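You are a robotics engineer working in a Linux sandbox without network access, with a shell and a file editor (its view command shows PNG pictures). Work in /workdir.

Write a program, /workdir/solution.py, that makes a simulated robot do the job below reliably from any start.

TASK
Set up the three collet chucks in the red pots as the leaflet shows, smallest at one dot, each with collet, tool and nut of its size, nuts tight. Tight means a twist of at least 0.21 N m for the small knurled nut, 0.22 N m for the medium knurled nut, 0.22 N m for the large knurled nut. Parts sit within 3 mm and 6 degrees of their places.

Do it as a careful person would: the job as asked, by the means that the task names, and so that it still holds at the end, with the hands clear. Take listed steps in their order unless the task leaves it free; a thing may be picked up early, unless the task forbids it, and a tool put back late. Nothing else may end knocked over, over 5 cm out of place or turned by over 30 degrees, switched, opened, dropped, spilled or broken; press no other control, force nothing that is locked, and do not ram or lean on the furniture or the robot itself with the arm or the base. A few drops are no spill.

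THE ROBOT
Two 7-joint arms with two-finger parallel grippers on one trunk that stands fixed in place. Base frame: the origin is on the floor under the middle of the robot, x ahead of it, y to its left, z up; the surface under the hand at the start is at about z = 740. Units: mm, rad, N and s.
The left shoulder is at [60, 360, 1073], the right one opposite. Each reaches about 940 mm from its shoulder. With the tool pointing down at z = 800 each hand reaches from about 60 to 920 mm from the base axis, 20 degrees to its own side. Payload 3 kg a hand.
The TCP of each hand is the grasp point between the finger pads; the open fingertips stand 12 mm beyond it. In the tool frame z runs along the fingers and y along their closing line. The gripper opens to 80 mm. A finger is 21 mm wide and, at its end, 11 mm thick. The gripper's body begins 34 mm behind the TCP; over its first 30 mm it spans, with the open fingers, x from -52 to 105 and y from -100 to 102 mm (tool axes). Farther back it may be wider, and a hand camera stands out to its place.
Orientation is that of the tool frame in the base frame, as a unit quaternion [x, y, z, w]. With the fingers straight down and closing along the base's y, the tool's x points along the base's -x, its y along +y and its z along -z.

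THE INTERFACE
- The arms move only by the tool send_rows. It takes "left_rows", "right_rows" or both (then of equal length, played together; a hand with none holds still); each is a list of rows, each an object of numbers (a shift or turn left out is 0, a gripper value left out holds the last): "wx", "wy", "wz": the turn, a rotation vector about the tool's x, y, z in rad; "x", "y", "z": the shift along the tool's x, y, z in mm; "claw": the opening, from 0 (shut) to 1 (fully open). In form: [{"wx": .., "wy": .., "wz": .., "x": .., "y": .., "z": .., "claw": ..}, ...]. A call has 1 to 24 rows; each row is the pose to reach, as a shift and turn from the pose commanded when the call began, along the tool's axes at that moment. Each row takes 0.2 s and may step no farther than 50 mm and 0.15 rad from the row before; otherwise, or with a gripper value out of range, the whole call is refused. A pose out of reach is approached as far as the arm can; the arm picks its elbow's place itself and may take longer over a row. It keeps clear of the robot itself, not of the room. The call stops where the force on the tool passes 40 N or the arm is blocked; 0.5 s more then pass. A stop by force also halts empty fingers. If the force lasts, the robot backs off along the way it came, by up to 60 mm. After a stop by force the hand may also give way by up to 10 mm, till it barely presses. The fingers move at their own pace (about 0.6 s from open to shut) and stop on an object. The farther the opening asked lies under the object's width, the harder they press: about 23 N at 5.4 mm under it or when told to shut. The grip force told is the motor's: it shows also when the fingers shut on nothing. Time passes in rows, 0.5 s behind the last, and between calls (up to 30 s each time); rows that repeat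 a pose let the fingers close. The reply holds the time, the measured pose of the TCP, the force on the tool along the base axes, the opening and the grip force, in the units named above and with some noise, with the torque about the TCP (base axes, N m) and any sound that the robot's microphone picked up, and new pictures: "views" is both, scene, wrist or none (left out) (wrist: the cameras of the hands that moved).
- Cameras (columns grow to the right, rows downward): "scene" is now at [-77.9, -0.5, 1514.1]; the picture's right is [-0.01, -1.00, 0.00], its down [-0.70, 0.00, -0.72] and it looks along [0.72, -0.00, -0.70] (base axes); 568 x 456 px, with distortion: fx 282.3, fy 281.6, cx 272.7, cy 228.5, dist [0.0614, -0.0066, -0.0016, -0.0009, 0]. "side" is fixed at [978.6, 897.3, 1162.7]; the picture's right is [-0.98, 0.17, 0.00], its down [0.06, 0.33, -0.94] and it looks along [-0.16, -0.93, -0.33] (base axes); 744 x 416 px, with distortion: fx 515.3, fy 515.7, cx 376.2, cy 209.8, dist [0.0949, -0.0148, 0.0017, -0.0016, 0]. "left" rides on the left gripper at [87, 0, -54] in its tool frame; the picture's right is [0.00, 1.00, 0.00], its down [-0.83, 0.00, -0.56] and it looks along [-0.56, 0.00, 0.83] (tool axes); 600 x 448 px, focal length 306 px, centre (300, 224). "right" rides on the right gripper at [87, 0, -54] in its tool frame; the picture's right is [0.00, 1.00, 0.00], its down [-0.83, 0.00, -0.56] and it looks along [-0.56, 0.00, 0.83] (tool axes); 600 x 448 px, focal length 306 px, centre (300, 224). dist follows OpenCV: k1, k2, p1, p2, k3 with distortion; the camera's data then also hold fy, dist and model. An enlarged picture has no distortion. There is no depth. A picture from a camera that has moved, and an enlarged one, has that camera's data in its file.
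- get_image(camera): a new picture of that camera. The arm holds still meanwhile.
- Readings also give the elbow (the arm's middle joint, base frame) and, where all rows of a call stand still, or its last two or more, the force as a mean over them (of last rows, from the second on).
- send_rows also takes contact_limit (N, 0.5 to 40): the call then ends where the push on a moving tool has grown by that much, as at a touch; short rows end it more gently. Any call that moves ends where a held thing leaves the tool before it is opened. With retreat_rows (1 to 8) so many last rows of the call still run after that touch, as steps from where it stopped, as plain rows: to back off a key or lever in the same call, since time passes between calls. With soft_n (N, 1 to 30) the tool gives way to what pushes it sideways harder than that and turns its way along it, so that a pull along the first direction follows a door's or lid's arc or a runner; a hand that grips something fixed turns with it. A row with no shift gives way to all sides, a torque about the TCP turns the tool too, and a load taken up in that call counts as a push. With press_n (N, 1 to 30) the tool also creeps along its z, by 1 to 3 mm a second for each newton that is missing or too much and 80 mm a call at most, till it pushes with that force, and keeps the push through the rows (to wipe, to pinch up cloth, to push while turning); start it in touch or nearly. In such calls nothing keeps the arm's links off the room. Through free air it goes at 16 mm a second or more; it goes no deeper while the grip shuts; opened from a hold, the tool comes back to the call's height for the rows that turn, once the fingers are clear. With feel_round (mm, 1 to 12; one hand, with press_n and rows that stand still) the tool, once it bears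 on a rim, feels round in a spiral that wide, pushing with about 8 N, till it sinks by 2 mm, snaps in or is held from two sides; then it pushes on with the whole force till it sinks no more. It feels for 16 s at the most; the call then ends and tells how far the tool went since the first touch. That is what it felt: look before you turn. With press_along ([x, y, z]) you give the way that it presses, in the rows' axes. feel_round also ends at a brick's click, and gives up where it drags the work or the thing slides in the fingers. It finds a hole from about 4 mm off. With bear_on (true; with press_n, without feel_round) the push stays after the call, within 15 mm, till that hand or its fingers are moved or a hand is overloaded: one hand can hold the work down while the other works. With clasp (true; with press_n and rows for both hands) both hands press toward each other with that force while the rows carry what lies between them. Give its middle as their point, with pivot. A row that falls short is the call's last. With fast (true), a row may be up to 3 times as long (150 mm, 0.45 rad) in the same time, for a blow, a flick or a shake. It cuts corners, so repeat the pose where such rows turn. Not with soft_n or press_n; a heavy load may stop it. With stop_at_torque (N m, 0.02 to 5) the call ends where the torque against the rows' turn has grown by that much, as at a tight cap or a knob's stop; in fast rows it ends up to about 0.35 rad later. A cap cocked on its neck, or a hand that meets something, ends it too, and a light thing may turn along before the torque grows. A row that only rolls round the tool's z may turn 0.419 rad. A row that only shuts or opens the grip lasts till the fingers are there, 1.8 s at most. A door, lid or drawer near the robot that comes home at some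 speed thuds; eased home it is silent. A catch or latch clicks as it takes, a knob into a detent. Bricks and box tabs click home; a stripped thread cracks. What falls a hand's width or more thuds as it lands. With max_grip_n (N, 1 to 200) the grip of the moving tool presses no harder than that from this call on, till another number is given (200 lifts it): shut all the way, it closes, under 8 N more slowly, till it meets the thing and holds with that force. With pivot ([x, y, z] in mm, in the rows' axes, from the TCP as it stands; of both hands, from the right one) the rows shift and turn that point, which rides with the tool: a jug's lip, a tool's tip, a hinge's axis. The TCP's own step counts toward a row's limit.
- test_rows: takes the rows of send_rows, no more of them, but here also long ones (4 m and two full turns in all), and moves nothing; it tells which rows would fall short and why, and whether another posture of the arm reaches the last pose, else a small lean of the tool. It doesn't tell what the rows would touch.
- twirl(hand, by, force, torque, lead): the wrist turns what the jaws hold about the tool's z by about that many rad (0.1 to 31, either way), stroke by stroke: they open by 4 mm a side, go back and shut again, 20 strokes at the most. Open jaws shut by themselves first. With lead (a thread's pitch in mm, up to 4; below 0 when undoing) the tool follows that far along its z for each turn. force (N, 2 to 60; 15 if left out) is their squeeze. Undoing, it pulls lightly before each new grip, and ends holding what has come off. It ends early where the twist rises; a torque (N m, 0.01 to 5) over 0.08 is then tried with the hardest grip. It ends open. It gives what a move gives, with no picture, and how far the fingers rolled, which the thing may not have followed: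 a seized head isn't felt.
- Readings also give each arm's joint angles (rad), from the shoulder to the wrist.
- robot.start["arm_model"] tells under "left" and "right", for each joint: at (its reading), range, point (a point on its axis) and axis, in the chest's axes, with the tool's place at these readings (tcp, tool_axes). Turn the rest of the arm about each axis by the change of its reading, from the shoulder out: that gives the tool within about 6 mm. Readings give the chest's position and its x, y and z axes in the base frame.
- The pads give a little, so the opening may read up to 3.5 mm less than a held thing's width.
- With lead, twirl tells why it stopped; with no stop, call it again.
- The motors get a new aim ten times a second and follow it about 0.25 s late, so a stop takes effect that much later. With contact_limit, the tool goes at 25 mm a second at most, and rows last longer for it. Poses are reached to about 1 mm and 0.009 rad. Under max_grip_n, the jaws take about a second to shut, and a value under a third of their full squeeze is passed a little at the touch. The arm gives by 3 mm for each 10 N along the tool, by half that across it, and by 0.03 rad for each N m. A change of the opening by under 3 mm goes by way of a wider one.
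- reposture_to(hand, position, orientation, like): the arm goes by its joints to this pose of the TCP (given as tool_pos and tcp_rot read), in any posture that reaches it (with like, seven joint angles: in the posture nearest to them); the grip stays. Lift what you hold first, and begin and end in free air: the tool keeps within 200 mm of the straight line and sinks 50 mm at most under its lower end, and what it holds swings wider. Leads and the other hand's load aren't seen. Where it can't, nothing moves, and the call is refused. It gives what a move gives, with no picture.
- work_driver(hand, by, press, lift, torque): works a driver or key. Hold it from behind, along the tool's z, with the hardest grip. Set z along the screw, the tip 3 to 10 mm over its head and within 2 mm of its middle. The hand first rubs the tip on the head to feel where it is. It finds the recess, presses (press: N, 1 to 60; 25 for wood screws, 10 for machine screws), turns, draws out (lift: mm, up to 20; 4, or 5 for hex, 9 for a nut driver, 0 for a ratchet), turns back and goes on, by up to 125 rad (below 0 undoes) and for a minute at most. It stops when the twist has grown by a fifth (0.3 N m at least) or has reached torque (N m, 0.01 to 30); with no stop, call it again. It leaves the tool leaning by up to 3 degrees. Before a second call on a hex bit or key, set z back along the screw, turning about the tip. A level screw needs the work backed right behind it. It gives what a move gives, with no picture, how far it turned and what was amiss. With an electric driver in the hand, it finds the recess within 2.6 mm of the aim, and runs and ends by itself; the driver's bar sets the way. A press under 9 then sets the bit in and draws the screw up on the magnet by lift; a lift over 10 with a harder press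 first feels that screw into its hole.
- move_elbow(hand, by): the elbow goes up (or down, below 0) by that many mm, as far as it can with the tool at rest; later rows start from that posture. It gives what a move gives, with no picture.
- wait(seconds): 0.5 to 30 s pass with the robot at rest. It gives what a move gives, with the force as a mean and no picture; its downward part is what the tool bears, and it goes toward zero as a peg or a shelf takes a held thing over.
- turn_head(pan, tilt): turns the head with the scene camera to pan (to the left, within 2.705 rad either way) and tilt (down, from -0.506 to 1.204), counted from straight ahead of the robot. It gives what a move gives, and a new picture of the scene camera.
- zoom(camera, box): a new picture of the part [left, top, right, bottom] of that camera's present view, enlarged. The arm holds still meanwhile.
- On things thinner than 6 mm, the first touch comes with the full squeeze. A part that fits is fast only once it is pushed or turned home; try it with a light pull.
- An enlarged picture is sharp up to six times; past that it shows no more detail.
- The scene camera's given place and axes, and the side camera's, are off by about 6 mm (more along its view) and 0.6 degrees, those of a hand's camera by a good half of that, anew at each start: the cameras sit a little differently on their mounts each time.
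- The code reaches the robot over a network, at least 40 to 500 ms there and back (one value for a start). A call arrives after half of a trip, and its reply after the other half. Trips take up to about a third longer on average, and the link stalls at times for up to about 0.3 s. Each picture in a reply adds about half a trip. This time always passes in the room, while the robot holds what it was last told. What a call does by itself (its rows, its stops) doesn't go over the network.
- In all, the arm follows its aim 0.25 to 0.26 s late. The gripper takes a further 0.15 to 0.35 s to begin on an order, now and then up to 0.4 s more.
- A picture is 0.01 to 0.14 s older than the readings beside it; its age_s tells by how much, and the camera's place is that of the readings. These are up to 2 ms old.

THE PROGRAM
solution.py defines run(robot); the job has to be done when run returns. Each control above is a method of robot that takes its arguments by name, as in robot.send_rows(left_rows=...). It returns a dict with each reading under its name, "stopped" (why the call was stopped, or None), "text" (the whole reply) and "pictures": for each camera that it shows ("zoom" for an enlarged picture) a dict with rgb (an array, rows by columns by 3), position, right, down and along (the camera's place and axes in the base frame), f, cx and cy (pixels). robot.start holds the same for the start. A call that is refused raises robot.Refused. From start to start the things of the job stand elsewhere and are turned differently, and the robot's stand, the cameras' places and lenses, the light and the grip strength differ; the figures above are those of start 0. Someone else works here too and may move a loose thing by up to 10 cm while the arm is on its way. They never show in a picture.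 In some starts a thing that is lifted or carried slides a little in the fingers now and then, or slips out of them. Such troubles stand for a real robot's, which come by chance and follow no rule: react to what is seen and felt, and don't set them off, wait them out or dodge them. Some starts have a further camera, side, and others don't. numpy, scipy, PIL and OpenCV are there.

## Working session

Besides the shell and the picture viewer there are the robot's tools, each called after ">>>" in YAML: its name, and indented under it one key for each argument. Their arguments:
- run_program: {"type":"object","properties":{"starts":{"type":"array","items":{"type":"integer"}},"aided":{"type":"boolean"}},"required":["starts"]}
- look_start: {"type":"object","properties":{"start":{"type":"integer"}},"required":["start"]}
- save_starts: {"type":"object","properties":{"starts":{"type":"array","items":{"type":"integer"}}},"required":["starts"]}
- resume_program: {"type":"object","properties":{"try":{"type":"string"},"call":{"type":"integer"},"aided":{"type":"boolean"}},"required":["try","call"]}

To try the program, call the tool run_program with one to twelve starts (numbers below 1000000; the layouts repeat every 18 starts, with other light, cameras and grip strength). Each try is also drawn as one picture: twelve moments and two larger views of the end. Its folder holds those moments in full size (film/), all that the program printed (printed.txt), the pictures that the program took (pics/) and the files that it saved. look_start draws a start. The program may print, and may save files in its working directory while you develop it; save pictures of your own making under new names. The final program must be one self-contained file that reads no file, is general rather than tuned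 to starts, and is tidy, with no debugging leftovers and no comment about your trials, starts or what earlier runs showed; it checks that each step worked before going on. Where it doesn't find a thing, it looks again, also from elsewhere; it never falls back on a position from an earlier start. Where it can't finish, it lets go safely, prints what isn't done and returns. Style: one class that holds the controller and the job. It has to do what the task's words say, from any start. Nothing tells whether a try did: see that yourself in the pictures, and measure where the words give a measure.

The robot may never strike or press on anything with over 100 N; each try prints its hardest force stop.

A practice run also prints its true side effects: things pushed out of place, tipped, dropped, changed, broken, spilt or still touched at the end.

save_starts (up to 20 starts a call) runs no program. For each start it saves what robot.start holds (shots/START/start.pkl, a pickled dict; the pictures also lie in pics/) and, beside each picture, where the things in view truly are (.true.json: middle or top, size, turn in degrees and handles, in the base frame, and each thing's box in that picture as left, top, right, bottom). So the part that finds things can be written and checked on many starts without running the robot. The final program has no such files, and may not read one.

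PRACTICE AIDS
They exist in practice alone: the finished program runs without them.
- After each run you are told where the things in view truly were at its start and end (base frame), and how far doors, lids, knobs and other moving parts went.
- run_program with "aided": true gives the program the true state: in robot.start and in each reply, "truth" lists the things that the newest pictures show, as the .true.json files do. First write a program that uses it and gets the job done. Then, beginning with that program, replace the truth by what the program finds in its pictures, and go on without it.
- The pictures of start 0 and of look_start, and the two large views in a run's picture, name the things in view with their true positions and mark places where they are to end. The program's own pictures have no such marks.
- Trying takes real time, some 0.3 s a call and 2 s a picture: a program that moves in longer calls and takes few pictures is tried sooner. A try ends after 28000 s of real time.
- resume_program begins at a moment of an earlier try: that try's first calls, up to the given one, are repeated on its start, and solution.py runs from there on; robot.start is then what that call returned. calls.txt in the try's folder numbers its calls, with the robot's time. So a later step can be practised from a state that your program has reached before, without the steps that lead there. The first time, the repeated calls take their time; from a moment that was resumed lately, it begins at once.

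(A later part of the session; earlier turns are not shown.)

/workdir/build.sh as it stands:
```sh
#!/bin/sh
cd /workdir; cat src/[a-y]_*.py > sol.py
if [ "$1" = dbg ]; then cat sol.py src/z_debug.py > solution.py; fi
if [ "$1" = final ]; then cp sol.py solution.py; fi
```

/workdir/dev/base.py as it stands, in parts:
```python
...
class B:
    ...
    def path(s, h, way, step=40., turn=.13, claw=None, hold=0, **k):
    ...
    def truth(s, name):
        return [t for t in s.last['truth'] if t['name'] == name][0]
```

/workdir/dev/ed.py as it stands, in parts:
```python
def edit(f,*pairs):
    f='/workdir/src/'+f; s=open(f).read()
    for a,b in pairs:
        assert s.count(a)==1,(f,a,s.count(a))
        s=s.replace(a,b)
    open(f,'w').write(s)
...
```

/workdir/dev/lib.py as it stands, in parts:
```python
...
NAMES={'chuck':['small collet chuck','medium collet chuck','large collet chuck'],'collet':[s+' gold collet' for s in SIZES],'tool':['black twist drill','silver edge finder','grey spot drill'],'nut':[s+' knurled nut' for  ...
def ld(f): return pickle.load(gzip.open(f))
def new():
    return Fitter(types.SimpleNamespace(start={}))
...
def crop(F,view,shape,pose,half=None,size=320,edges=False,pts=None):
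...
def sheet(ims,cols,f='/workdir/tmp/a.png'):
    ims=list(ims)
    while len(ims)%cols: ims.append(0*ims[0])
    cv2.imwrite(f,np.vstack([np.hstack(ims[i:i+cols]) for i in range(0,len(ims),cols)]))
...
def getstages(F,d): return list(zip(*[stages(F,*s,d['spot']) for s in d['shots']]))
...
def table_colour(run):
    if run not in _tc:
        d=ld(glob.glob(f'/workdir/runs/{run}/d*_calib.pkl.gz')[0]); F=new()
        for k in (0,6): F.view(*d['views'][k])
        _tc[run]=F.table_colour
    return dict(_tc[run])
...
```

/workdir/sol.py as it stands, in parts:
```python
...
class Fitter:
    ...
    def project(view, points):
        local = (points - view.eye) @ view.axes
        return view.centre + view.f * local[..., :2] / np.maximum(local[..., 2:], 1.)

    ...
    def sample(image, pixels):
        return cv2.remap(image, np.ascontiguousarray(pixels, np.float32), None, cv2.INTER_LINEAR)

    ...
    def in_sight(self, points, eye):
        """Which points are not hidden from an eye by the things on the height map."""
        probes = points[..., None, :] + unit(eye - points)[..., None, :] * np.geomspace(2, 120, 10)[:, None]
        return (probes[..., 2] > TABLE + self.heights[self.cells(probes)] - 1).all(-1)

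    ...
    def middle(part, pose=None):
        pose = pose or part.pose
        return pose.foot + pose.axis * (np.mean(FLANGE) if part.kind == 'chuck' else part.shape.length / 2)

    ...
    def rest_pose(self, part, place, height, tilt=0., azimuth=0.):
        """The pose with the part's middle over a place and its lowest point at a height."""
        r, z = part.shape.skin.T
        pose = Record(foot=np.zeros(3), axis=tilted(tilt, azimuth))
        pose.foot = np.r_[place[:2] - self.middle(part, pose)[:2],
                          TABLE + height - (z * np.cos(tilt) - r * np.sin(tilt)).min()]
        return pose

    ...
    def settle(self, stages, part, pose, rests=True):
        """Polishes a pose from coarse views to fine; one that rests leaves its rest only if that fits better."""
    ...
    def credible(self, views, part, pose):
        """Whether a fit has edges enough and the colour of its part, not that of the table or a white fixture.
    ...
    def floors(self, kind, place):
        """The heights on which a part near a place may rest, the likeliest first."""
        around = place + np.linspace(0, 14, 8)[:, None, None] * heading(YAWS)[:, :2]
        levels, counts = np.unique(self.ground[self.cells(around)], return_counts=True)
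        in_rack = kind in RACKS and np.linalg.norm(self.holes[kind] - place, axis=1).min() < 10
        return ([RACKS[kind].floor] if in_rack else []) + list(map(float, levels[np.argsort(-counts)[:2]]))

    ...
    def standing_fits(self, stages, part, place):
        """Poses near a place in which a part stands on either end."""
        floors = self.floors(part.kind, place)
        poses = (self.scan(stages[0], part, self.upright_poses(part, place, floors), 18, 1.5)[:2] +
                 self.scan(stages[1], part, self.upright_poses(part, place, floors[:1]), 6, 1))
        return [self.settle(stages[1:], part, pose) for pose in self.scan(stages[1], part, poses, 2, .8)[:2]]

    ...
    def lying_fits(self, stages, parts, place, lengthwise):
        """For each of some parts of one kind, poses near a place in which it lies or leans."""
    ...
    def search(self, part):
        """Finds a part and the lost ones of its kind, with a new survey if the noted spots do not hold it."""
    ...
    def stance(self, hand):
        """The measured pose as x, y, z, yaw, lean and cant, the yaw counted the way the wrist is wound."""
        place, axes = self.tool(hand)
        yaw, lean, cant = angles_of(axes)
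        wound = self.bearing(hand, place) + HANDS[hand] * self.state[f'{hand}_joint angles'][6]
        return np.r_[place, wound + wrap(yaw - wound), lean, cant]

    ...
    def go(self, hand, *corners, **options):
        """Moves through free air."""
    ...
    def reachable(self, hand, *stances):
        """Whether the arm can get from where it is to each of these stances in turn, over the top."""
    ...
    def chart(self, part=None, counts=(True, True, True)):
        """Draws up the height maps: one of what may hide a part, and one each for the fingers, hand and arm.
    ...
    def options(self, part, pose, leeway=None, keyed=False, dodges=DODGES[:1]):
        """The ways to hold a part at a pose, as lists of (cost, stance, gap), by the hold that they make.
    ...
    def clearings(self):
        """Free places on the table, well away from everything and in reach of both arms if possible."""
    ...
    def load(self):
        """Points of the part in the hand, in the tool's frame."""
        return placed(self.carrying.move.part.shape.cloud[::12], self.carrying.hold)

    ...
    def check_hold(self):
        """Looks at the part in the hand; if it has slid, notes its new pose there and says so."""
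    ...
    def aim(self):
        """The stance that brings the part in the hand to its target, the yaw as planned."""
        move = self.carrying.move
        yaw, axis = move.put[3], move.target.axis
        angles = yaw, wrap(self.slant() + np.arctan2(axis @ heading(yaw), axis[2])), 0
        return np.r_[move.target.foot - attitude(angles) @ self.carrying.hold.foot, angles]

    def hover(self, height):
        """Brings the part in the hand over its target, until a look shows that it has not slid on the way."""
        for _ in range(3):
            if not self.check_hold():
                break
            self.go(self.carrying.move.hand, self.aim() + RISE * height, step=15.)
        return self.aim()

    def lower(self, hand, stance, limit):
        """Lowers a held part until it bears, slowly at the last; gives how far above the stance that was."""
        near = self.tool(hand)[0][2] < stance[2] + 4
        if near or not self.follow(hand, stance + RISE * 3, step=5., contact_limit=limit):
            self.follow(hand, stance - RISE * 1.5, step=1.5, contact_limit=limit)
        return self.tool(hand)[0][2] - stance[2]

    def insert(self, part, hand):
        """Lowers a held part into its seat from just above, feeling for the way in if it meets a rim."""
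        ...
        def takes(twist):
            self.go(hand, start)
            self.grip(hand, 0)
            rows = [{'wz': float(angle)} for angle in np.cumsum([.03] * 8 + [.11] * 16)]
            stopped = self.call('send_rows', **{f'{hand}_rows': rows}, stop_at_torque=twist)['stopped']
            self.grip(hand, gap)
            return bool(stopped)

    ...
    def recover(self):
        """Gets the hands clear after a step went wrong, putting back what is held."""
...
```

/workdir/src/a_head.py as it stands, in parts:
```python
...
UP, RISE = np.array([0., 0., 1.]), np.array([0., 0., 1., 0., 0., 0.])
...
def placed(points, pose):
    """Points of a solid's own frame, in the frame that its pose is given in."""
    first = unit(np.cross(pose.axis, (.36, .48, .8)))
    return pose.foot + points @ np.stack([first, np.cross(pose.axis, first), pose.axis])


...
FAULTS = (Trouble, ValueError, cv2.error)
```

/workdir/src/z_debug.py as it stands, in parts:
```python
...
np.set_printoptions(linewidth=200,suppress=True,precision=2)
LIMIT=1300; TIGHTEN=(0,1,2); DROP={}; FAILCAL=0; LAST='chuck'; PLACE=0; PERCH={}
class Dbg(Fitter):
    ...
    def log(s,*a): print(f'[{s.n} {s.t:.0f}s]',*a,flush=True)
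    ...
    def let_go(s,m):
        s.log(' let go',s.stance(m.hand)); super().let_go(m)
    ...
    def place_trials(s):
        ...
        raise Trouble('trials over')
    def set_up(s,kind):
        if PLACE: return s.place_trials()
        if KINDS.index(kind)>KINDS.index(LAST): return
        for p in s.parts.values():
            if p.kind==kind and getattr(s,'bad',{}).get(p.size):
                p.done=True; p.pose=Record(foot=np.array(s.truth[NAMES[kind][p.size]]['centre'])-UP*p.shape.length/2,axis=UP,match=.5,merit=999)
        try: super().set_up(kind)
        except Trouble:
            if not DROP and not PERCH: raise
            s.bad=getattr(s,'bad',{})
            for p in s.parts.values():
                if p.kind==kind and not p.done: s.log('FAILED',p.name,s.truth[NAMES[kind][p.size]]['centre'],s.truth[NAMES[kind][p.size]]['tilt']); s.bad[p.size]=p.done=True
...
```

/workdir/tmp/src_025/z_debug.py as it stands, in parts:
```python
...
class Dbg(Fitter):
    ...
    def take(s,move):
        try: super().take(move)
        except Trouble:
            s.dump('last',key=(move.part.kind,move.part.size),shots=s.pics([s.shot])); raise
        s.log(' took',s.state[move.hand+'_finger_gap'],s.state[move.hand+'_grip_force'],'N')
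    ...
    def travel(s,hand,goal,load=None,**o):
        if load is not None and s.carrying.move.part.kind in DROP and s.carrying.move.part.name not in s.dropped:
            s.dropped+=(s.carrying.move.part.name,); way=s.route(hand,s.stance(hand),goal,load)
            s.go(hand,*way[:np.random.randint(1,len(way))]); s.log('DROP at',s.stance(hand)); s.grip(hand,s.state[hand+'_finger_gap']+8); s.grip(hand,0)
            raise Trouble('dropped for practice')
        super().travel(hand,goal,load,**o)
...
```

```bash
cd /workdir; export OMP_NUM_THREADS=1 OPENBLAS_NUM_THREADS=1; cat > tmp/miss2.py <<'E'
import sys; sys.path.insert(0,'/workdir/dev')
from lib import *
ims=[]
for name,kind,i in (('026_start14/d0950','tool',0),('026_start14/d1102','tool',0),('026_start14/d1373','tool',0),('026_start7/d1329','tool',0),('027_start3/d1595','nut',0),('042_start34/d0956','nut',1),('041_start22/d0836','tool',1),('038_start10/d1238','tool',0)):
    run=name.split('/')[0]; d=ld(f'/workdir/runs/{name}_insp.pkl.gz'); c=ld(glob.glob(f'/workdir/runs/{run}/d*_calib.pkl.gz')[0]); F=new()
    F.mount=d['mount']; F.table_colour=table_colour(run)
    for k in ('ground','bench','leaflet'): setattr(F,k,c[k])
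    for k in ('pots','holes','row'): setattr(F,k,d[k])
    F.heights=d['heights'].astype(np.float32); part=F.parts[kind,i]; t=d['truth'][NAMES[kind][i]]; st=getstages(F,d)
    if t['tilt']<5:
        p=Record(foot=np.array(t['centre'])-UP*part.shape.length/2,axis=UP); p=F.settle(st[1:],part,p)
        fits=F.standing_fits(st,part,d['spot'][:2])
    else:
        fits=F.lying_fits(st,[part],d['spot'][:2],d.get('lengthwise'))[0]; p=max(fits,key=lambda p:p.merit)
    points,colours=placed(part.shape.cloud[::3]*(.8,.8,1),p),np.zeros((1,4))
    for v in st[0]:
        seen=F.sample(np.dstack([v.tone,v.bare]),F.project(v,points)[None])[0]; colours=np.vstack([colours,seen[F.in_sight(points,v.eye)]])
    print(name,t['centre'],F.middle(part,p),round(p.match,2),round(p.merit,1),np.median(colours,0),colours[:,3].mean().round(2),F.credible(st[0],part,p),F.floors(kind,d['spot'][:2]),[(F.middle(part,q).round(),round(q.match,2)) for q in fits[:2]])
    ims+=[crop(F,v,part.shape,p,half=45,size=300) for v in st[2]]
sheet(ims,4)
E
timeout 300 python3 tmp/miss2.py
```

```text
026_start14/d0950 [580.0, -17.0, 783.0] [580.3  -17.12 783.  ] 0.24 3.1 [19.78 18.11 20.23  0.  ] 0.01 False [11.399999618530273, 63.29999923706055] [(array([578., -17., 784.]), np.float64(0.27)), (array([563., -27., 784.]), np.float64(0.37))]
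026_start14/d1102 [580.0, -17.0, 783.0] [579.91 -16.93 783.  ] 0.28 6.4 [19.83 18.65 20.84  0.  ] 0.01 True [11.399999618530273, 63.29999923706055] [(array([571., -19., 784.]), np.float64(0.13)), (array([564., -27., 784.]), np.float64(0.26))]
026_start14/d1373 [580.0, -17.0, 783.0] [580.13 -17.06 783.  ] 0.28 5.8 [18.86 17.3  19.    0.  ] 0.01 False [11.399999618530273, 63.29999923706055] [(array([566., -27., 784.]), np.float64(0.25)), (array([577., -17., 784.]), np.float64(0.28))]
026_start7/d1329 [636.0, 37.0, 783.0] [635.99  36.94 783.  ] 0.53 27.3 [25.82 24.67 28.01  0.  ] 0.02 True [63.29999923706055, 11.399999618530273] [(array([629.,  21., 784.]), np.float64(0.62)), (array([629.,  15., 836.]), np.float64(0.19))]
027_start3/d1595 [604.0, -52.0, 761.0] [603.82 -51.88 761.  ] 0.37 40.1 [28.94 25.7  26.19  0.  ] 0.0 True [11.399999618530273] [(array([605., -52., 763.]), np.float64(0.28)), (array([605., -52., 763.]), np.float64(0.28))]
042_start34/d0956 [679.0, 143.0, 757.0] [678.84 142.94 756.85] 0.32 30.1 [40.7  43.88 46.71  0.  ] 0.01 True [0.0] [(array([679., 143., 757.]), np.float64(0.32)), (array([679., 143., 757.]), np.float64(0.32))]
041_start22/d0836 [659.0, -151.0, 745.0] [ 657.98 -150.84  744.9 ] 0.64 78.4 [134.66 142.75 148.75   0.  ] 0.04 False [0.0] [(array([ 658., -151.,  745.]), np.float64(0.64)), (array([ 658., -151.,  745.]), np.float64(0.64))]
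038_start10/d1238 [620.0, 190.0, 871.0] [620.45 189.99 871.  ] 0.24 1.7 [38.12 38.92 39.46  0.  ] 0.0 False [63.29999923706055] [(array([621., 191., 836.]), np.float64(0.27)), (array([621., 191., 836.]), np.float64(0.25))]
```

View /workdir/tmp/a.png

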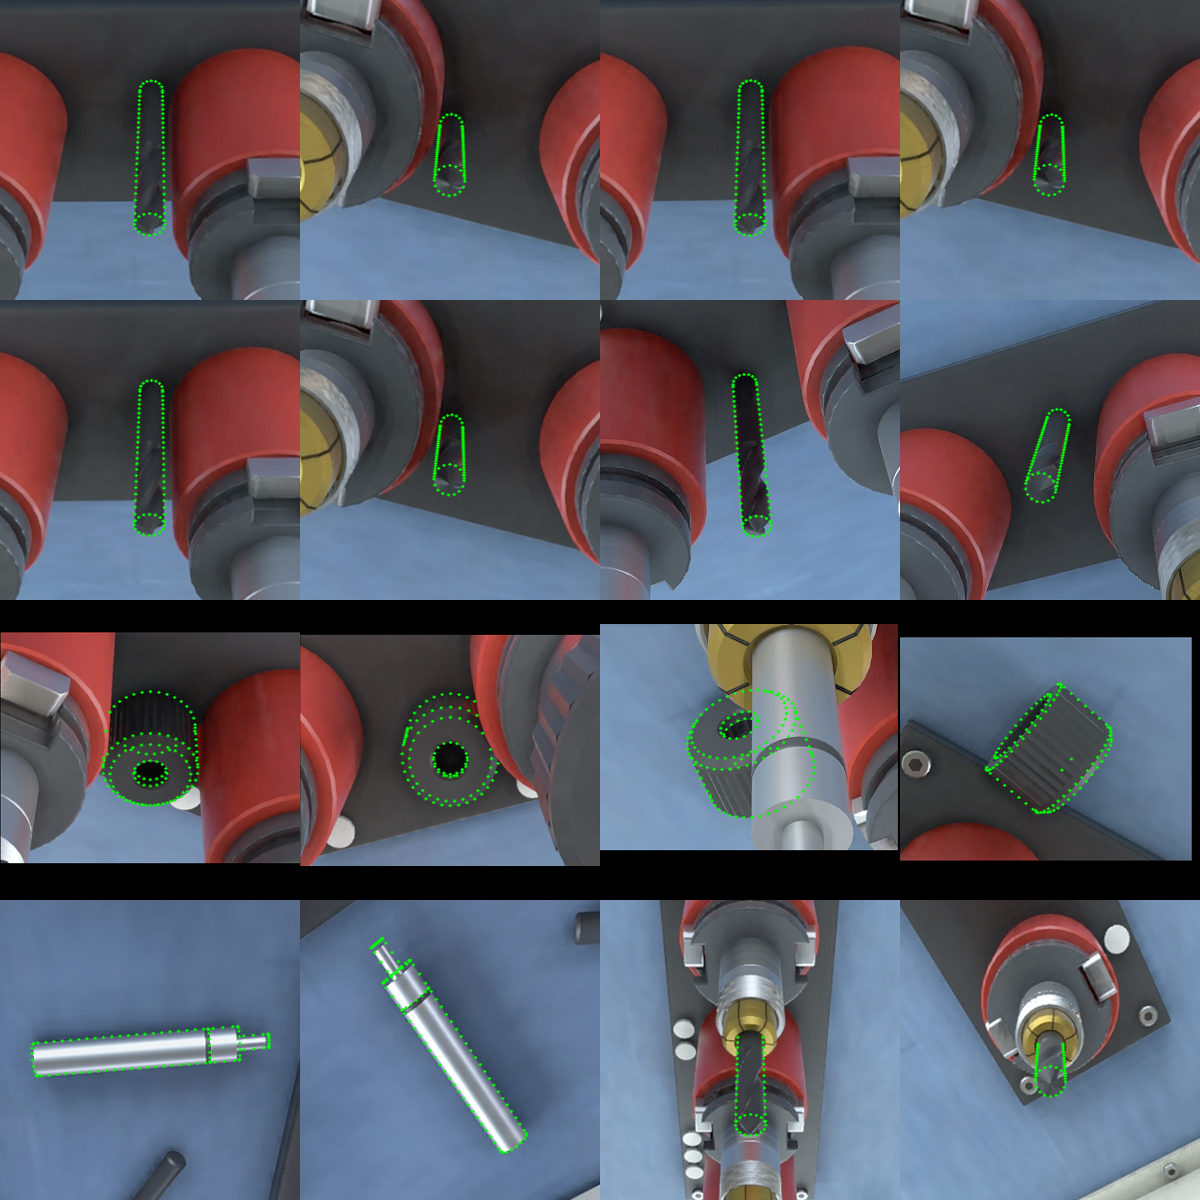

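```bash
cd /workdir; python3 - <<'E'
import sys; sys.path.insert(0,'/workdir/dev')
from ed import *
edit('z_debug.py',("""    def set_up(s,kind):
        if PLACE: return s.place_trials()
""","""    def lay_level(s):
        s.search(s.parts['chuck',0])
        for part in [s.parts['chuck',i] for i in range(3)]:
            try:
                s.chart(part,(False,True,True)); takes=s.options(part,part.pose); s.chart(part,(False,False,False)); moves=[]
                for place in s.clearings()[:2]:
                    for az in np.random.uniform(0,7,5):
                        goal=s.rest_pose(part,place,0,np.pi/2,az); ways=s.options(part,goal,2.)
                        moves+=[Record(part=part,hand=h[0],key=h,grip=part.grips[h[1]],target=goal,take=t,put=p,open=o,release=r,cost=a+b) for h in ways.keys()&takes.keys() for a,t,o in takes[h] for b,p,r in ways[h]]
                m=next((m for m in sorted(moves,key=lambda m:m.cost)[:8] if s.reachable(m.hand,m.take,m.put)),None)
                if not m: continue
                s.take(m); s.go(m.hand,s.stance(m.hand)+RISE*90,step=10.); s.check_hold()
                s.travel(m.hand,s.aim()+RISE*40,s.load()); s.lower(m.hand,s.hover(40)+RISE*.5,4); s.let_go(m); s.log('LAID',part.name,s.truth[NAMES['chuck'][part.size]]['tilt'])
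            except FAULTS as t: s.log('laying failed',t); part.doubtful=True; s.recover()
    def set_up(s,kind):
        if PLACE: return s.place_trials()
        if LEVEL and kind=='chuck': s.lay_level()
"""),("LIMIT=1300; ","LEVEL=1; LIMIT=1500; "))
E
./build.sh dbg; python3 dev/lint.py | tail -8
```

```text
unused local read_dots view
unused local find_fixtures view
UNDEFINED follow gap
UNDEFINED follow step
unread field None
1855 lines
```

>>> run_program:
  starts: [17,2,7,12]
  aided: true

```text
start 17: the program ran to its end; ended at 1515 s after 856 calls; force stops 0; side effects: none; picture: runs/047_start17/film.png
truly, at the start (base frame, mm): small collet chuck middle [359.0, 119.0, 791.0], turned -119.0 degrees; small gold collet middle [558.0, -230.0, 754.0], turned -54.0 degrees; black twist drill middle [610.0, -286.0, 778.0], turned -90.0 degrees; medium collet chuck middle [634.0, 183.0, 762.0], turned 137.0 degrees; medium gold collet middle [444.0, -312.0, 756.0], turned -11.0 degrees; silver edge finder middle [610.0, -174.0, 780.0], turned -50.0 degrees; large collet chuck middle [363.0, 416.0, 762.0], turned -173.0 degrees; large gold collet middle [350.0, -27.0, 757.0], turned -157.0 degrees; grey spot drill middle [610.0, -230.0, 781.0], turned -10.0 degrees; small knurled nut middle [420.0, -416.0, 751.0], turned 1.0 degrees; medium knurled nut middle [432.0, -141.0, 751.0], turned 168.0 degrees; large knurled nut middle [376.0, -235.0, 751.0], turned -66.0 degrees; leaflet middle [773.0, -42.0, 873.0], turned -79.0 degrees
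truly, at the end (base frame, mm): small collet chuck middle [194.0, 111.0, 67.0], turned -123.0 degrees; small gold collet middle [558.0, -230.0, 754.0], turned -54.0 degrees; black twist drill middle [610.0, -286.0, 778.0], turned -90.0 degrees; medium collet chuck middle [634.0, 183.0, 762.0], turned 137.0 degrees; medium gold collet middle [444.0, -312.0, 756.0], turned -11.0 degrees; silver edge finder middle [610.0, -174.0, 780.0], turned -50.0 degrees; large collet chuck middle [369.0, -99.0, 763.0], turned -75.0 degrees; large gold collet middle [350.0, -27.0, 757.0], turned -157.0 degrees; grey spot drill middle [610.0, -230.0, 781.0], turned -10.0 degrees; small knurled nut middle [420.0, -416.0, 751.0], turned 1.0 degrees; medium knurled nut middle [432.0, -141.0, 751.0], turned 168.0 degrees; large knurled nut middle [376.0, -235.0, 751.0], turned -66.0 degrees
]  cpu 5.8
[823 1440s] insp chuck [594. 298. 807.]  cpu 6.7
[824 1450s] SHORT left [ 350.   520.  1080.    -0.6    0.     0. ] [ 2.8 -1.   7.2 -0.   0.  -0. ] [-0.412, -0.7, -0.075, 2.669, -0.052, 1.175, -1.051]
[835 1465s] insp chuck [520. 140. 812.]  cpu 6.1
[845 1481s] insp chuck [520.  50. 812.]  cpu 5.8
[855 1497s] insp chuck [520. -40. 812.]  cpu 6.4
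TIME
                                                                                                                                                                                                                                                                                                                                                                                                                                                                                                                                                                                                                                                                                                                                                                                                                                                                                                                                                                                                                                                                                                                                                                                                                                                                                                                                                                                                                                                                                                                                                                                                                                                                                                                                                                                                                                                                                                                                                                                                                                                                                                                                                                                    
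END 515 MB 856 1514.5 ------------

start 2: the program ran to its end; ended at 617 s after 430 calls; force stops 0; side effects: none; picture: runs/047_start2/film.png
truly, at the start (base frame, mm): small collet chuck middle [678.0, 59.0, 791.0], turned -129.0 degrees; small gold collet middle [680.0, -213.0, 754.0], turned -170.0 degrees; black twist drill middle [710.0, -386.0, 778.0], turned -90.0 degrees; medium collet chuck middle [797.0, -6.0, 791.0], turned 160.0 degrees; medium gold collet middle [559.0, -421.0, 756.0], turned -137.0 degrees; silver edge finder middle [710.0, -274.0, 780.0], turned -50.0 degrees; large collet chuck middle [480.0, 98.0, 791.0], turned -58.0 degrees; large gold collet middle [503.0, -123.0, 757.0], turned 98.0 degrees; grey spot drill middle [710.0, -330.0, 781.0], turned -10.0 degrees; small knurled nut middle [444.0, -410.0, 751.0], turned 76.0 degrees; medium knurled nut middle [508.0, -192.0, 751.0], turned -56.0 degrees; large knurled nut middle [467.0, -327.0, 751.0], turned -162.0 degrees
truly, at the end (base frame, mm): small collet chuck middle [620.0, 40.0, 805.0], turned -91.0 degrees; small gold collet middle [680.0, -213.0, 754.0], turned -170.0 degrees; black twist drill middle [710.0, -386.0, 778.0], turned -90.0 degrees; medium collet chuck middle [620.0, -50.0, 805.0], turned -90.0 degrees; medium gold collet middle [559.0, -421.0, 756.0], turned -137.0 degrees; silver edge finder middle [710.0, -274.0, 780.0], turned -50.0 degrees; large collet chuck middle [620.0, -140.0, 805.0], turned 90.0 degrees; large gold collet middle [503.0, -123.0, 757.0], turned 98.0 degrees; grey spot drill middle [710.0, -330.0, 781.0], turned -10.0 degrees; small knurled nut middle [444.0, -410.0, 751.0], turned 76.0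 degrees; medium knurled nut middle [508.0, -192.0, 751.0], turned -56.0 degrees; large knurled nut middle [467.0, -327.0, 751.0], turned -162.0 degrees
4  842.24   -0.26   -0.09   -0.  ] 48 48 cost 1.0 cpu 1.0
[410 584s]  took 31.8 36.9 N
[414 592s]  let go [ 619.9  -139.8   842.4    -0.26   -0.09   -0.  ]
[427 607s]  = large chuck [ 620. -140.  805.] t0 m0.48 E[ 0.1  0.1 -0.1] tt0 sl 177/0
Not done: small collet, medium collet, large collet, small tool, medium tool, large tool, small nut, medium nut, large nut
                                                                                                                                                                                                                                                                                                                                                                                                                                                                                                                                                                                                                                                                                                                                                                                                                                                                                                                                                                                                                                                                                                                                                                                                                                                                                                                                                                                                                                                                                                                                                                                                                                                                                                                                                                                                                                                                                                                                                          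                                                                                                                                                                                                                          
END 423 MB 430 616.7 +++---------

start 7: the program ran to its end; ended at 550 s after 373 calls; force stops 0; side effects: none; picture: runs/047_start7/film.png
truly, at the start (base frame, mm): small collet chuck middle [727.0, 75.0, 791.0], turned 81.0 degrees; small gold collet middle [660.0, -206.0, 754.0], turned 129.0 degrees; black twist drill middle [710.0, -336.0, 778.0], turned -90.0 degrees; medium collet chuck middle [748.0, 148.0, 791.0], turned -158.0 degrees; medium gold collet middle [678.0, -427.0, 756.0], turned -88.0 degrees; silver edge finder middle [710.0, -224.0, 780.0], turned -50.0 degrees; large collet chuck middle [488.0, 109.0, 762.0], turned -108.0 degrees; large gold collet middle [600.0, -224.0, 762.0], turned -90.0 degrees; grey spot drill middle [710.0, -280.0, 781.0], turned -10.0 degrees; small knurled nut middle [525.0, -235.0, 751.0], turned 174.0 degrees; medium knurled nut middle [498.0, -152.0, 751.0], turned 123.0 degrees; large knurled nut middle [519.0, -325.0, 751.0], turned 87.0 degrees
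truly, at the end (base frame, mm): small collet chuck middle [620.0, 90.0, 805.0], turned -90.0 degrees; small gold collet middle [660.0, -206.0, 754.0], turned 129.0 degrees; black twist drill middle [710.0, -336.0, 778.0], turned -90.0 degrees; medium collet chuck middle [620.0, 0.0, 805.0], turned -90.0 degrees; medium gold collet middle [678.0, -427.0, 756.0], turned -88.0 degrees; silver edge finder middle [710.0, -224.0, 780.0], turned -50.0 degrees; large collet chuck middle [620.0, -90.0, 805.0], turned -89.0 degrees; large gold collet middle [600.0, -224.0, 762.0], turned -90.0 degrees; grey spot drill middle [710.0, -280.0, 781.0], turned -10.0 degrees; small knurled nut middle [525.0, -235.0, 751.0], turned 174.0 degrees; medium knurled nut middle [498.0, -152.0, 751.0], turned 123.0 degrees; large knurled nut middle [519.0, -325.0, 751.0], turned 87.0 degrees
] [619.84 -90.4  842.25   1.31  -0.     0.  ] 48 48 cost 0.4 cpu 0.9
[354 520s]  took 31.5 44.1 N
[358 528s]  let go [619.7  -90.5  842.4    1.31  -0.     0.  ]
[370 542s]  = large chuck [620. -91. 806.] t0 m0.44 E[-0.4 -0.8  0.5] tt0 sl 1/1
Not done: small collet, medium collet, large collet, small tool, medium tool, large tool, small nut, medium nut, large nut
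                                                                                                                                                                                                                                                                                                                                                                                                                                                                                                                                                                                                                                                                                                                                                                                                                                                                                                                                                                                                                                                                                                                                                                                                                                                                                                                                                                                                                                                                                                                                                                                                                                                                                                                                                                                                                                                                                                                                                                                                                                                                                                                                                                                    
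END 407 MB 373 550.1 +++---------

start 12: the program ran to its end; ended at 561 s after 395 calls; force stops 0; side effects: none; picture: runs/047_start12/film.png
truly, at the start (base frame, mm): small collet chuck middle [655.0, 103.0, 791.0], turned -128.0 degrees; small gold collet middle [468.0, -131.0, 754.0], turned -103.0 degrees; black twist drill middle [660.0, -236.0, 778.0], turned -90.0 degrees; medium collet chuck middle [720.0, 228.0, 791.0], turned 29.0 degrees; medium gold collet middle [600.0, -390.0, 756.0], turned 16.0 degrees; silver edge finder middle [660.0, -124.0, 780.0], turned -50.0 degrees; large collet chuck middle [440.0, 89.0, 791.0], turned -134.0 degrees; large gold collet middle [654.0, -19.0, 757.0], turned -129.0 degrees; grey spot drill middle [660.0, -180.0, 781.0], turned -10.0 degrees; small knurled nut middle [484.0, -293.0, 751.0], turned -136.0 degrees; medium knurled nut middle [495.0, -57.0, 751.0], turned -16.0 degrees; large knurled nut middle [402.0, -83.0, 751.0], turned -88.0 degrees
truly, at the end (base frame, mm): small collet chuck middle [571.0, 190.0, 805.0], turned -90.0 degrees; small gold collet middle [468.0, -131.0, 754.0], turned -103.0 degrees; black twist drill middle [660.0, -236.0, 778.0], turned -90.0 degrees; medium collet chuck middle [570.0, 100.0, 805.0], turned -90.0 degrees; medium gold collet middle [600.0, -390.0, 756.0], turned 16.0 degrees; silver edge finder middle [660.0, -124.0, 780.0], turned -50.0 degrees; large collet chuck middle [570.0, 10.0, 805.0], turned -91.0 degrees; large gold collet middle [654.0, -19.0, 757.0], turned -129.0 degrees; grey spot drill middle [660.0, -180.0, 781.0], turned -10.0 degrees; small knurled nut middle [484.0, -293.0, 751.0], turned -136.0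 degrees; medium knurled nut middle [495.0, -57.0, 751.0], turned -16.0 degrees; large knurled nut middle [402.0, -83.0, 751.0], turned -88.0 degrees
[569.89   9.88 842.25  -1.31  -0.    -0.  ] 48 48 cost 0.4 cpu 1.0
[376 532s]  took 31.7 33.1 N
[380 538s]  let go [570.1   10.3  842.8   -1.31  -0.     0.  ]
[392 552s]  = large chuck [570.  10. 805.] t0 m0.48 E[ 0.  -0.2  0.3] tt0 sl 0/179
Not done: small collet, medium collet, large collet, small tool, medium tool, large tool, small nut, medium nut, large nut
                                                                                                                                                                                                                                                                                                                                                                                                                                                                                                                                                                                                                                                                                                                                                                                                                                                                                                                                                                                                                                                                                                                                                                                                                                                                                                                                                                                                                                                                                                                                                                                                                                                                                                                                                                                                                                                                                                                                                             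                                                                                                                                                                                                                       
END 417 MB 395 561.4 +++---------
```

```bash
cd /workdir; cut -c1-190 runs/047_start17/printed.txt | grep -v '^ *$' | sed -n 6,40p; for s in 2 7 12; do echo == $s; grep -E 'LAID|failed|again|PLAN| = ' runs/047_start$s/printed.txt | sed -n 4,40p | cut -c1-150 | grep -vE 't0 m|PLAN.* 842'; done
```

```text
[135 222s] insp chuck [360. 426. 798.] 0:0.32/64 1:0.30/57 2:0.41/123 cpu 2.9
[135 222s]  = small chuck [359. 118. 791.] t0 m0.42 E[ 0.1 -0.5  0.2] tt0 sl 150/151
[135 222s]  = medium chuck [633. 183. 762.] t73 m0.38 E[-0.8 -0.1  0.1] tt74
[135 222s]  = large chuck [363. 415. 762.] t74 m0.41 E[ 0.1 -0.6  0.2] tt74
[150 251s]  took 21.9 25.2 N
[153 255s]  hold [358. 119. 880.] t0 m0.00 E[-0.8  0.4  0.3] tt0 | seen [358. 120. 880.] t0 m0.37 E[-0.7  1.   0.2] tt0
[158 264s]  hold [391.  62. 805.] t90 m0.00 E[ 4.4 -6.4 26.1] tt49 | seen [387.  69. 779.] t49 m0.43 E[-0.2  0.5  0.1] tt49
[161 269s]  hold [393.  63. 803.] t90 m0.00 E[ 1.8 -3.9 20.6] tt62 | seen [391.  67. 782.] t62 m0.42 E[ 0.3 -0.1 -0.1] tt62
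[162 272s] SHORT right [369.9   98.05 806.68   2.11   2.     0.  ] [ 2.2  -1.05 -2.18  0.   -0.37  0.  ] [-1.545, -1.26, 2.726, 1.265, -0.661, 1.913, -0.702]
[163 272s] SHORT right [369.9   98.05 806.68   2.11   2.     0.  ] [ 2.2  -1.15 -2.28  0.   -0.37  0.  ] [-1.545, -1.26, 2.726, 1.267, -0.661, 1.911, -0.7]
[163 272s] laying failed the right hand did not get through: out of reach
[180 308s]  took 31.8 24.8 N
[183 312s]  hold [364. 417. 852.] t75 m0.00 E[ 0.  -0.2  0.3] tt74 | seen [364. 417. 852.] t74 m0.58 E[ 0.1 -0.1 -0.2] tt74
[187 319s]  hold [371. -98. 805.] t90 m0.00 E[ 0.6 -0.3  1.3] tt90 | seen [370. -98. 804.] t89 m0.55 E[ 0.4 -0.1 -0.1] tt90
[190 323s]  hold [369. -97. 803.] t90 m0.00 E[ 0.2  0.5 -0.7] tt90 | seen [370. -98. 804.] t90 m0.57 E[0.5 0.3 0.2] tt90
[192 328s]  let go [ 336.8  -107.1   766.      0.26   -0.01    0.  ]
[206 347s]  = large chuck [370. -99. 763.] t90 m0.35 E[0.6 0.3 0. ] tt90
[206 347s] LAID large chuck 90
[218 366s] insp chuck [359. 118. 798.]  cpu 2.2
[218 366s] spots chuck (520,140)0 | true [[194.0, 111.0, 67.0], [634.0, 183.0, 762.0], [369.0, -99.0, 763.0]]
[229 383s] insp chuck [520. 140. 812.]  cpu 5.0
[259 442s] SHORT right [ 404.17 -357.06 1064.04    0.3     0.16    0.  ] [ 1.13  2.96 -4.04 -0.    0.   -0.  ] [-0.705, -0.674, 0.67, 2.576, 0.339, 1.292, -0.597]
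[285 480s] spots chuck (354,-40)0 (510,298)-363 (520,140)0 (520,50)0 (520,-40)0 | true [[194.0, 111.0, 67.0], [634.0, 183.0, 762.0], [369.0, -99.0, 763.0]]
[287 487s] SHORT right [388.2  -49.41 890.72   2.88   0.     0.  ] [-4.2  -1.69  1.28 -0.01  0.    0.  ] [0.082, 0.04, 0.674, 2.573, -0.051, 0.539, -2.077]
[296 499s] insp chuck [354. -40. 798.]  cpu 3.0
[308 522s] insp chuck [510. 298. 807.]  cpu 4.9
[319 542s] insp chuck [520. 140. 812.]  cpu 4.6
[330 561s] insp chuck [520.  50. 812.]  cpu 4.9
[341 581s] insp chuck [520. -40. 812.]  cpu 5.1
[341 581s] spots chuck (520,140)0 | true [[194.0, 111.0, 67.0], [634.0, 183.0, 762.0], [369.0, -99.0, 763.0]]
[351 599s] insp chuck [520. 140. 812.]  cpu 4.8
[384 662s] SHORT right [ 404.17 -357.06 1064.04    0.3     0.16    0.  ] [ 0.83  2.16 -4.84 -0.    0.   -0.  ] [-0.134, -0.532, 0.159, 2.594, 0.033, 1.227, -0.316]
[388 667s] SHORT right [ 427.25  -87.75 1064.04   -0.1     0.16    0.  ] [-4.45 -2.65  0.16 -0.    0.01 -0.  ] [0.014, -0.243, 0.555, 2.292, 0.243, 1.201, 0.548]
[408 697s] spots chuck (354,-40)0 (510,298)-365 (520,140)0 (520,50)0 (520,-40)0 | true [[194.0, 111.0, 67.0], [634.0, 183.0, 762.0], [369.0, -99.0, 763.0]]
[419 716s] insp chuck [354. -40. 798.]  cpu 3.1
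== 2
[168 224s]  = small chuck [504. 357. 763.] t90 m0.40 E[-0.6 -0.6  0. ] tt90
[168 224s] LAID small chuck 90
[203 284s]  = medium chuck [479. -10. 762.] t74 m0.44 E[0.4 0.5 0.2] tt74
[203 284s] LAID medium chuck 74
[240 340s]  = large chuck [516.  82. 763.] t90 m0.45 E[0.5 0.  0. ] tt90
[240 340s] LAID large chuck 90
[243 354s] PLAN small chuck left (0, -45, None) [540.51 359.08 765.32   0.05   0.78   0.  ] [620.14  42.32 848.3   -1.57  -0.79   0.  ] 38 38 cost 6.9
[306 431s] PLAN medium chuck left (0, 65, None) [501.58 -34.1  774.43  -3.93  -0.16  -0.13] [617.63 -51.42 847.37  -2.62   1.13   0.  ] 45 41 cost 6.6
[368 514s] PLAN large chuck left (0, 70, None) [480.85  77.83 766.04   0.11  -0.35   0.14] [ 617.53 -141.34  847.11   -2.62    1.22    0.  ] 52 48 cos
== 7
[173 252s]  = small chuck [495. -47. 763.] t90 m0.40 E[0.7 0.1 0. ] tt90
[173 252s] LAID small chuck 90
[205 297s]  = large chuck [492.  59. 763.] t90 m0.42 E[ 0.2 -1.   0. ] tt90
[205 297s] LAID large chuck 90
[209 312s] PLAN small chuck left (0, -50, None) [458.94 -49.68 765.48  -3.08   0.7   -0.14] [621.05  91.54 848.09  -2.09  -0.87   0.  ] 42 38 cost 7.9
[306 453s] PLAN large chuck right (0, -45, None) [471.34  88.47 765.29   2.18   0.78  -0.14] [620.99 -92.39 848.3    2.09  -0.79   0.  ] 52 48 cost 7.
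== 12
[143 196s] laying failed the hand met something beside the small chuck
[180 245s]  = medium chuck [ 439. -212.  763.] t90 m0.41 E[ 0.4 -0.2  0. ] tt90
[180 245s] LAID medium chuck 90
[216 299s]  = large chuck [444.  39. 763.] t90 m0.45 E[0.1 0.3 0. ] tt90
[216 299s] LAID large chuck 90
[269 384s] PLAN medium chuck left (0, -35, None) [ 402.91 -211.75  764.88   -3.15    0.96    0.  ] [571.82  99.8  848.66  -3.14  -0.61   0.  ] 41 41 c
[283 404s] REPLAN medium chuck left (0, -30, None) [ 402.2  -211.3   854.9    -3.16    0.95   -0.  ] [571.58  99.8  848.81  -3.14  -0.52   0.  ] 41 41
[332 467s] PLAN large chuck left (0, -35, None) [414.59  17.96 764.87  -2.51   0.96   0.14] [570.82  11.5  848.66  -2.09  -0.61   0.  ] 44 48 cost 8.2
```

```bash
cd /workdir; ./build.sh final; cat tmp/src_044/[a-y]_*.py | diff - solution.py; mkdir -p tmp/src_048; cp src/*.py tmp/src_048/; md5sum solution.py; awk 'length>120' solution.py | wc -l; python3 -c "import ast;ast.parse(open('solution.py').read())"
```

```text
50a51,52
> # By how much a lying part may be propped up on something; a chuck also balances level on the rim of its flange.
> PROPS = {'chuck': (-.27, 0, .25, .5, .75), 'collet': (0, .25), 'tool': (0, .25), 'nut': (0, .25)}
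751c753
<                      for raised in (0, .25, .5, .75)[:4 if kind == 'chuck' else 2] for azimuth in azimuths]
---
>                      for raised in PROPS[kind] for azimuth in azimuths]
01405a8015aadeedb85b1212aafb437d  solution.py
0
```

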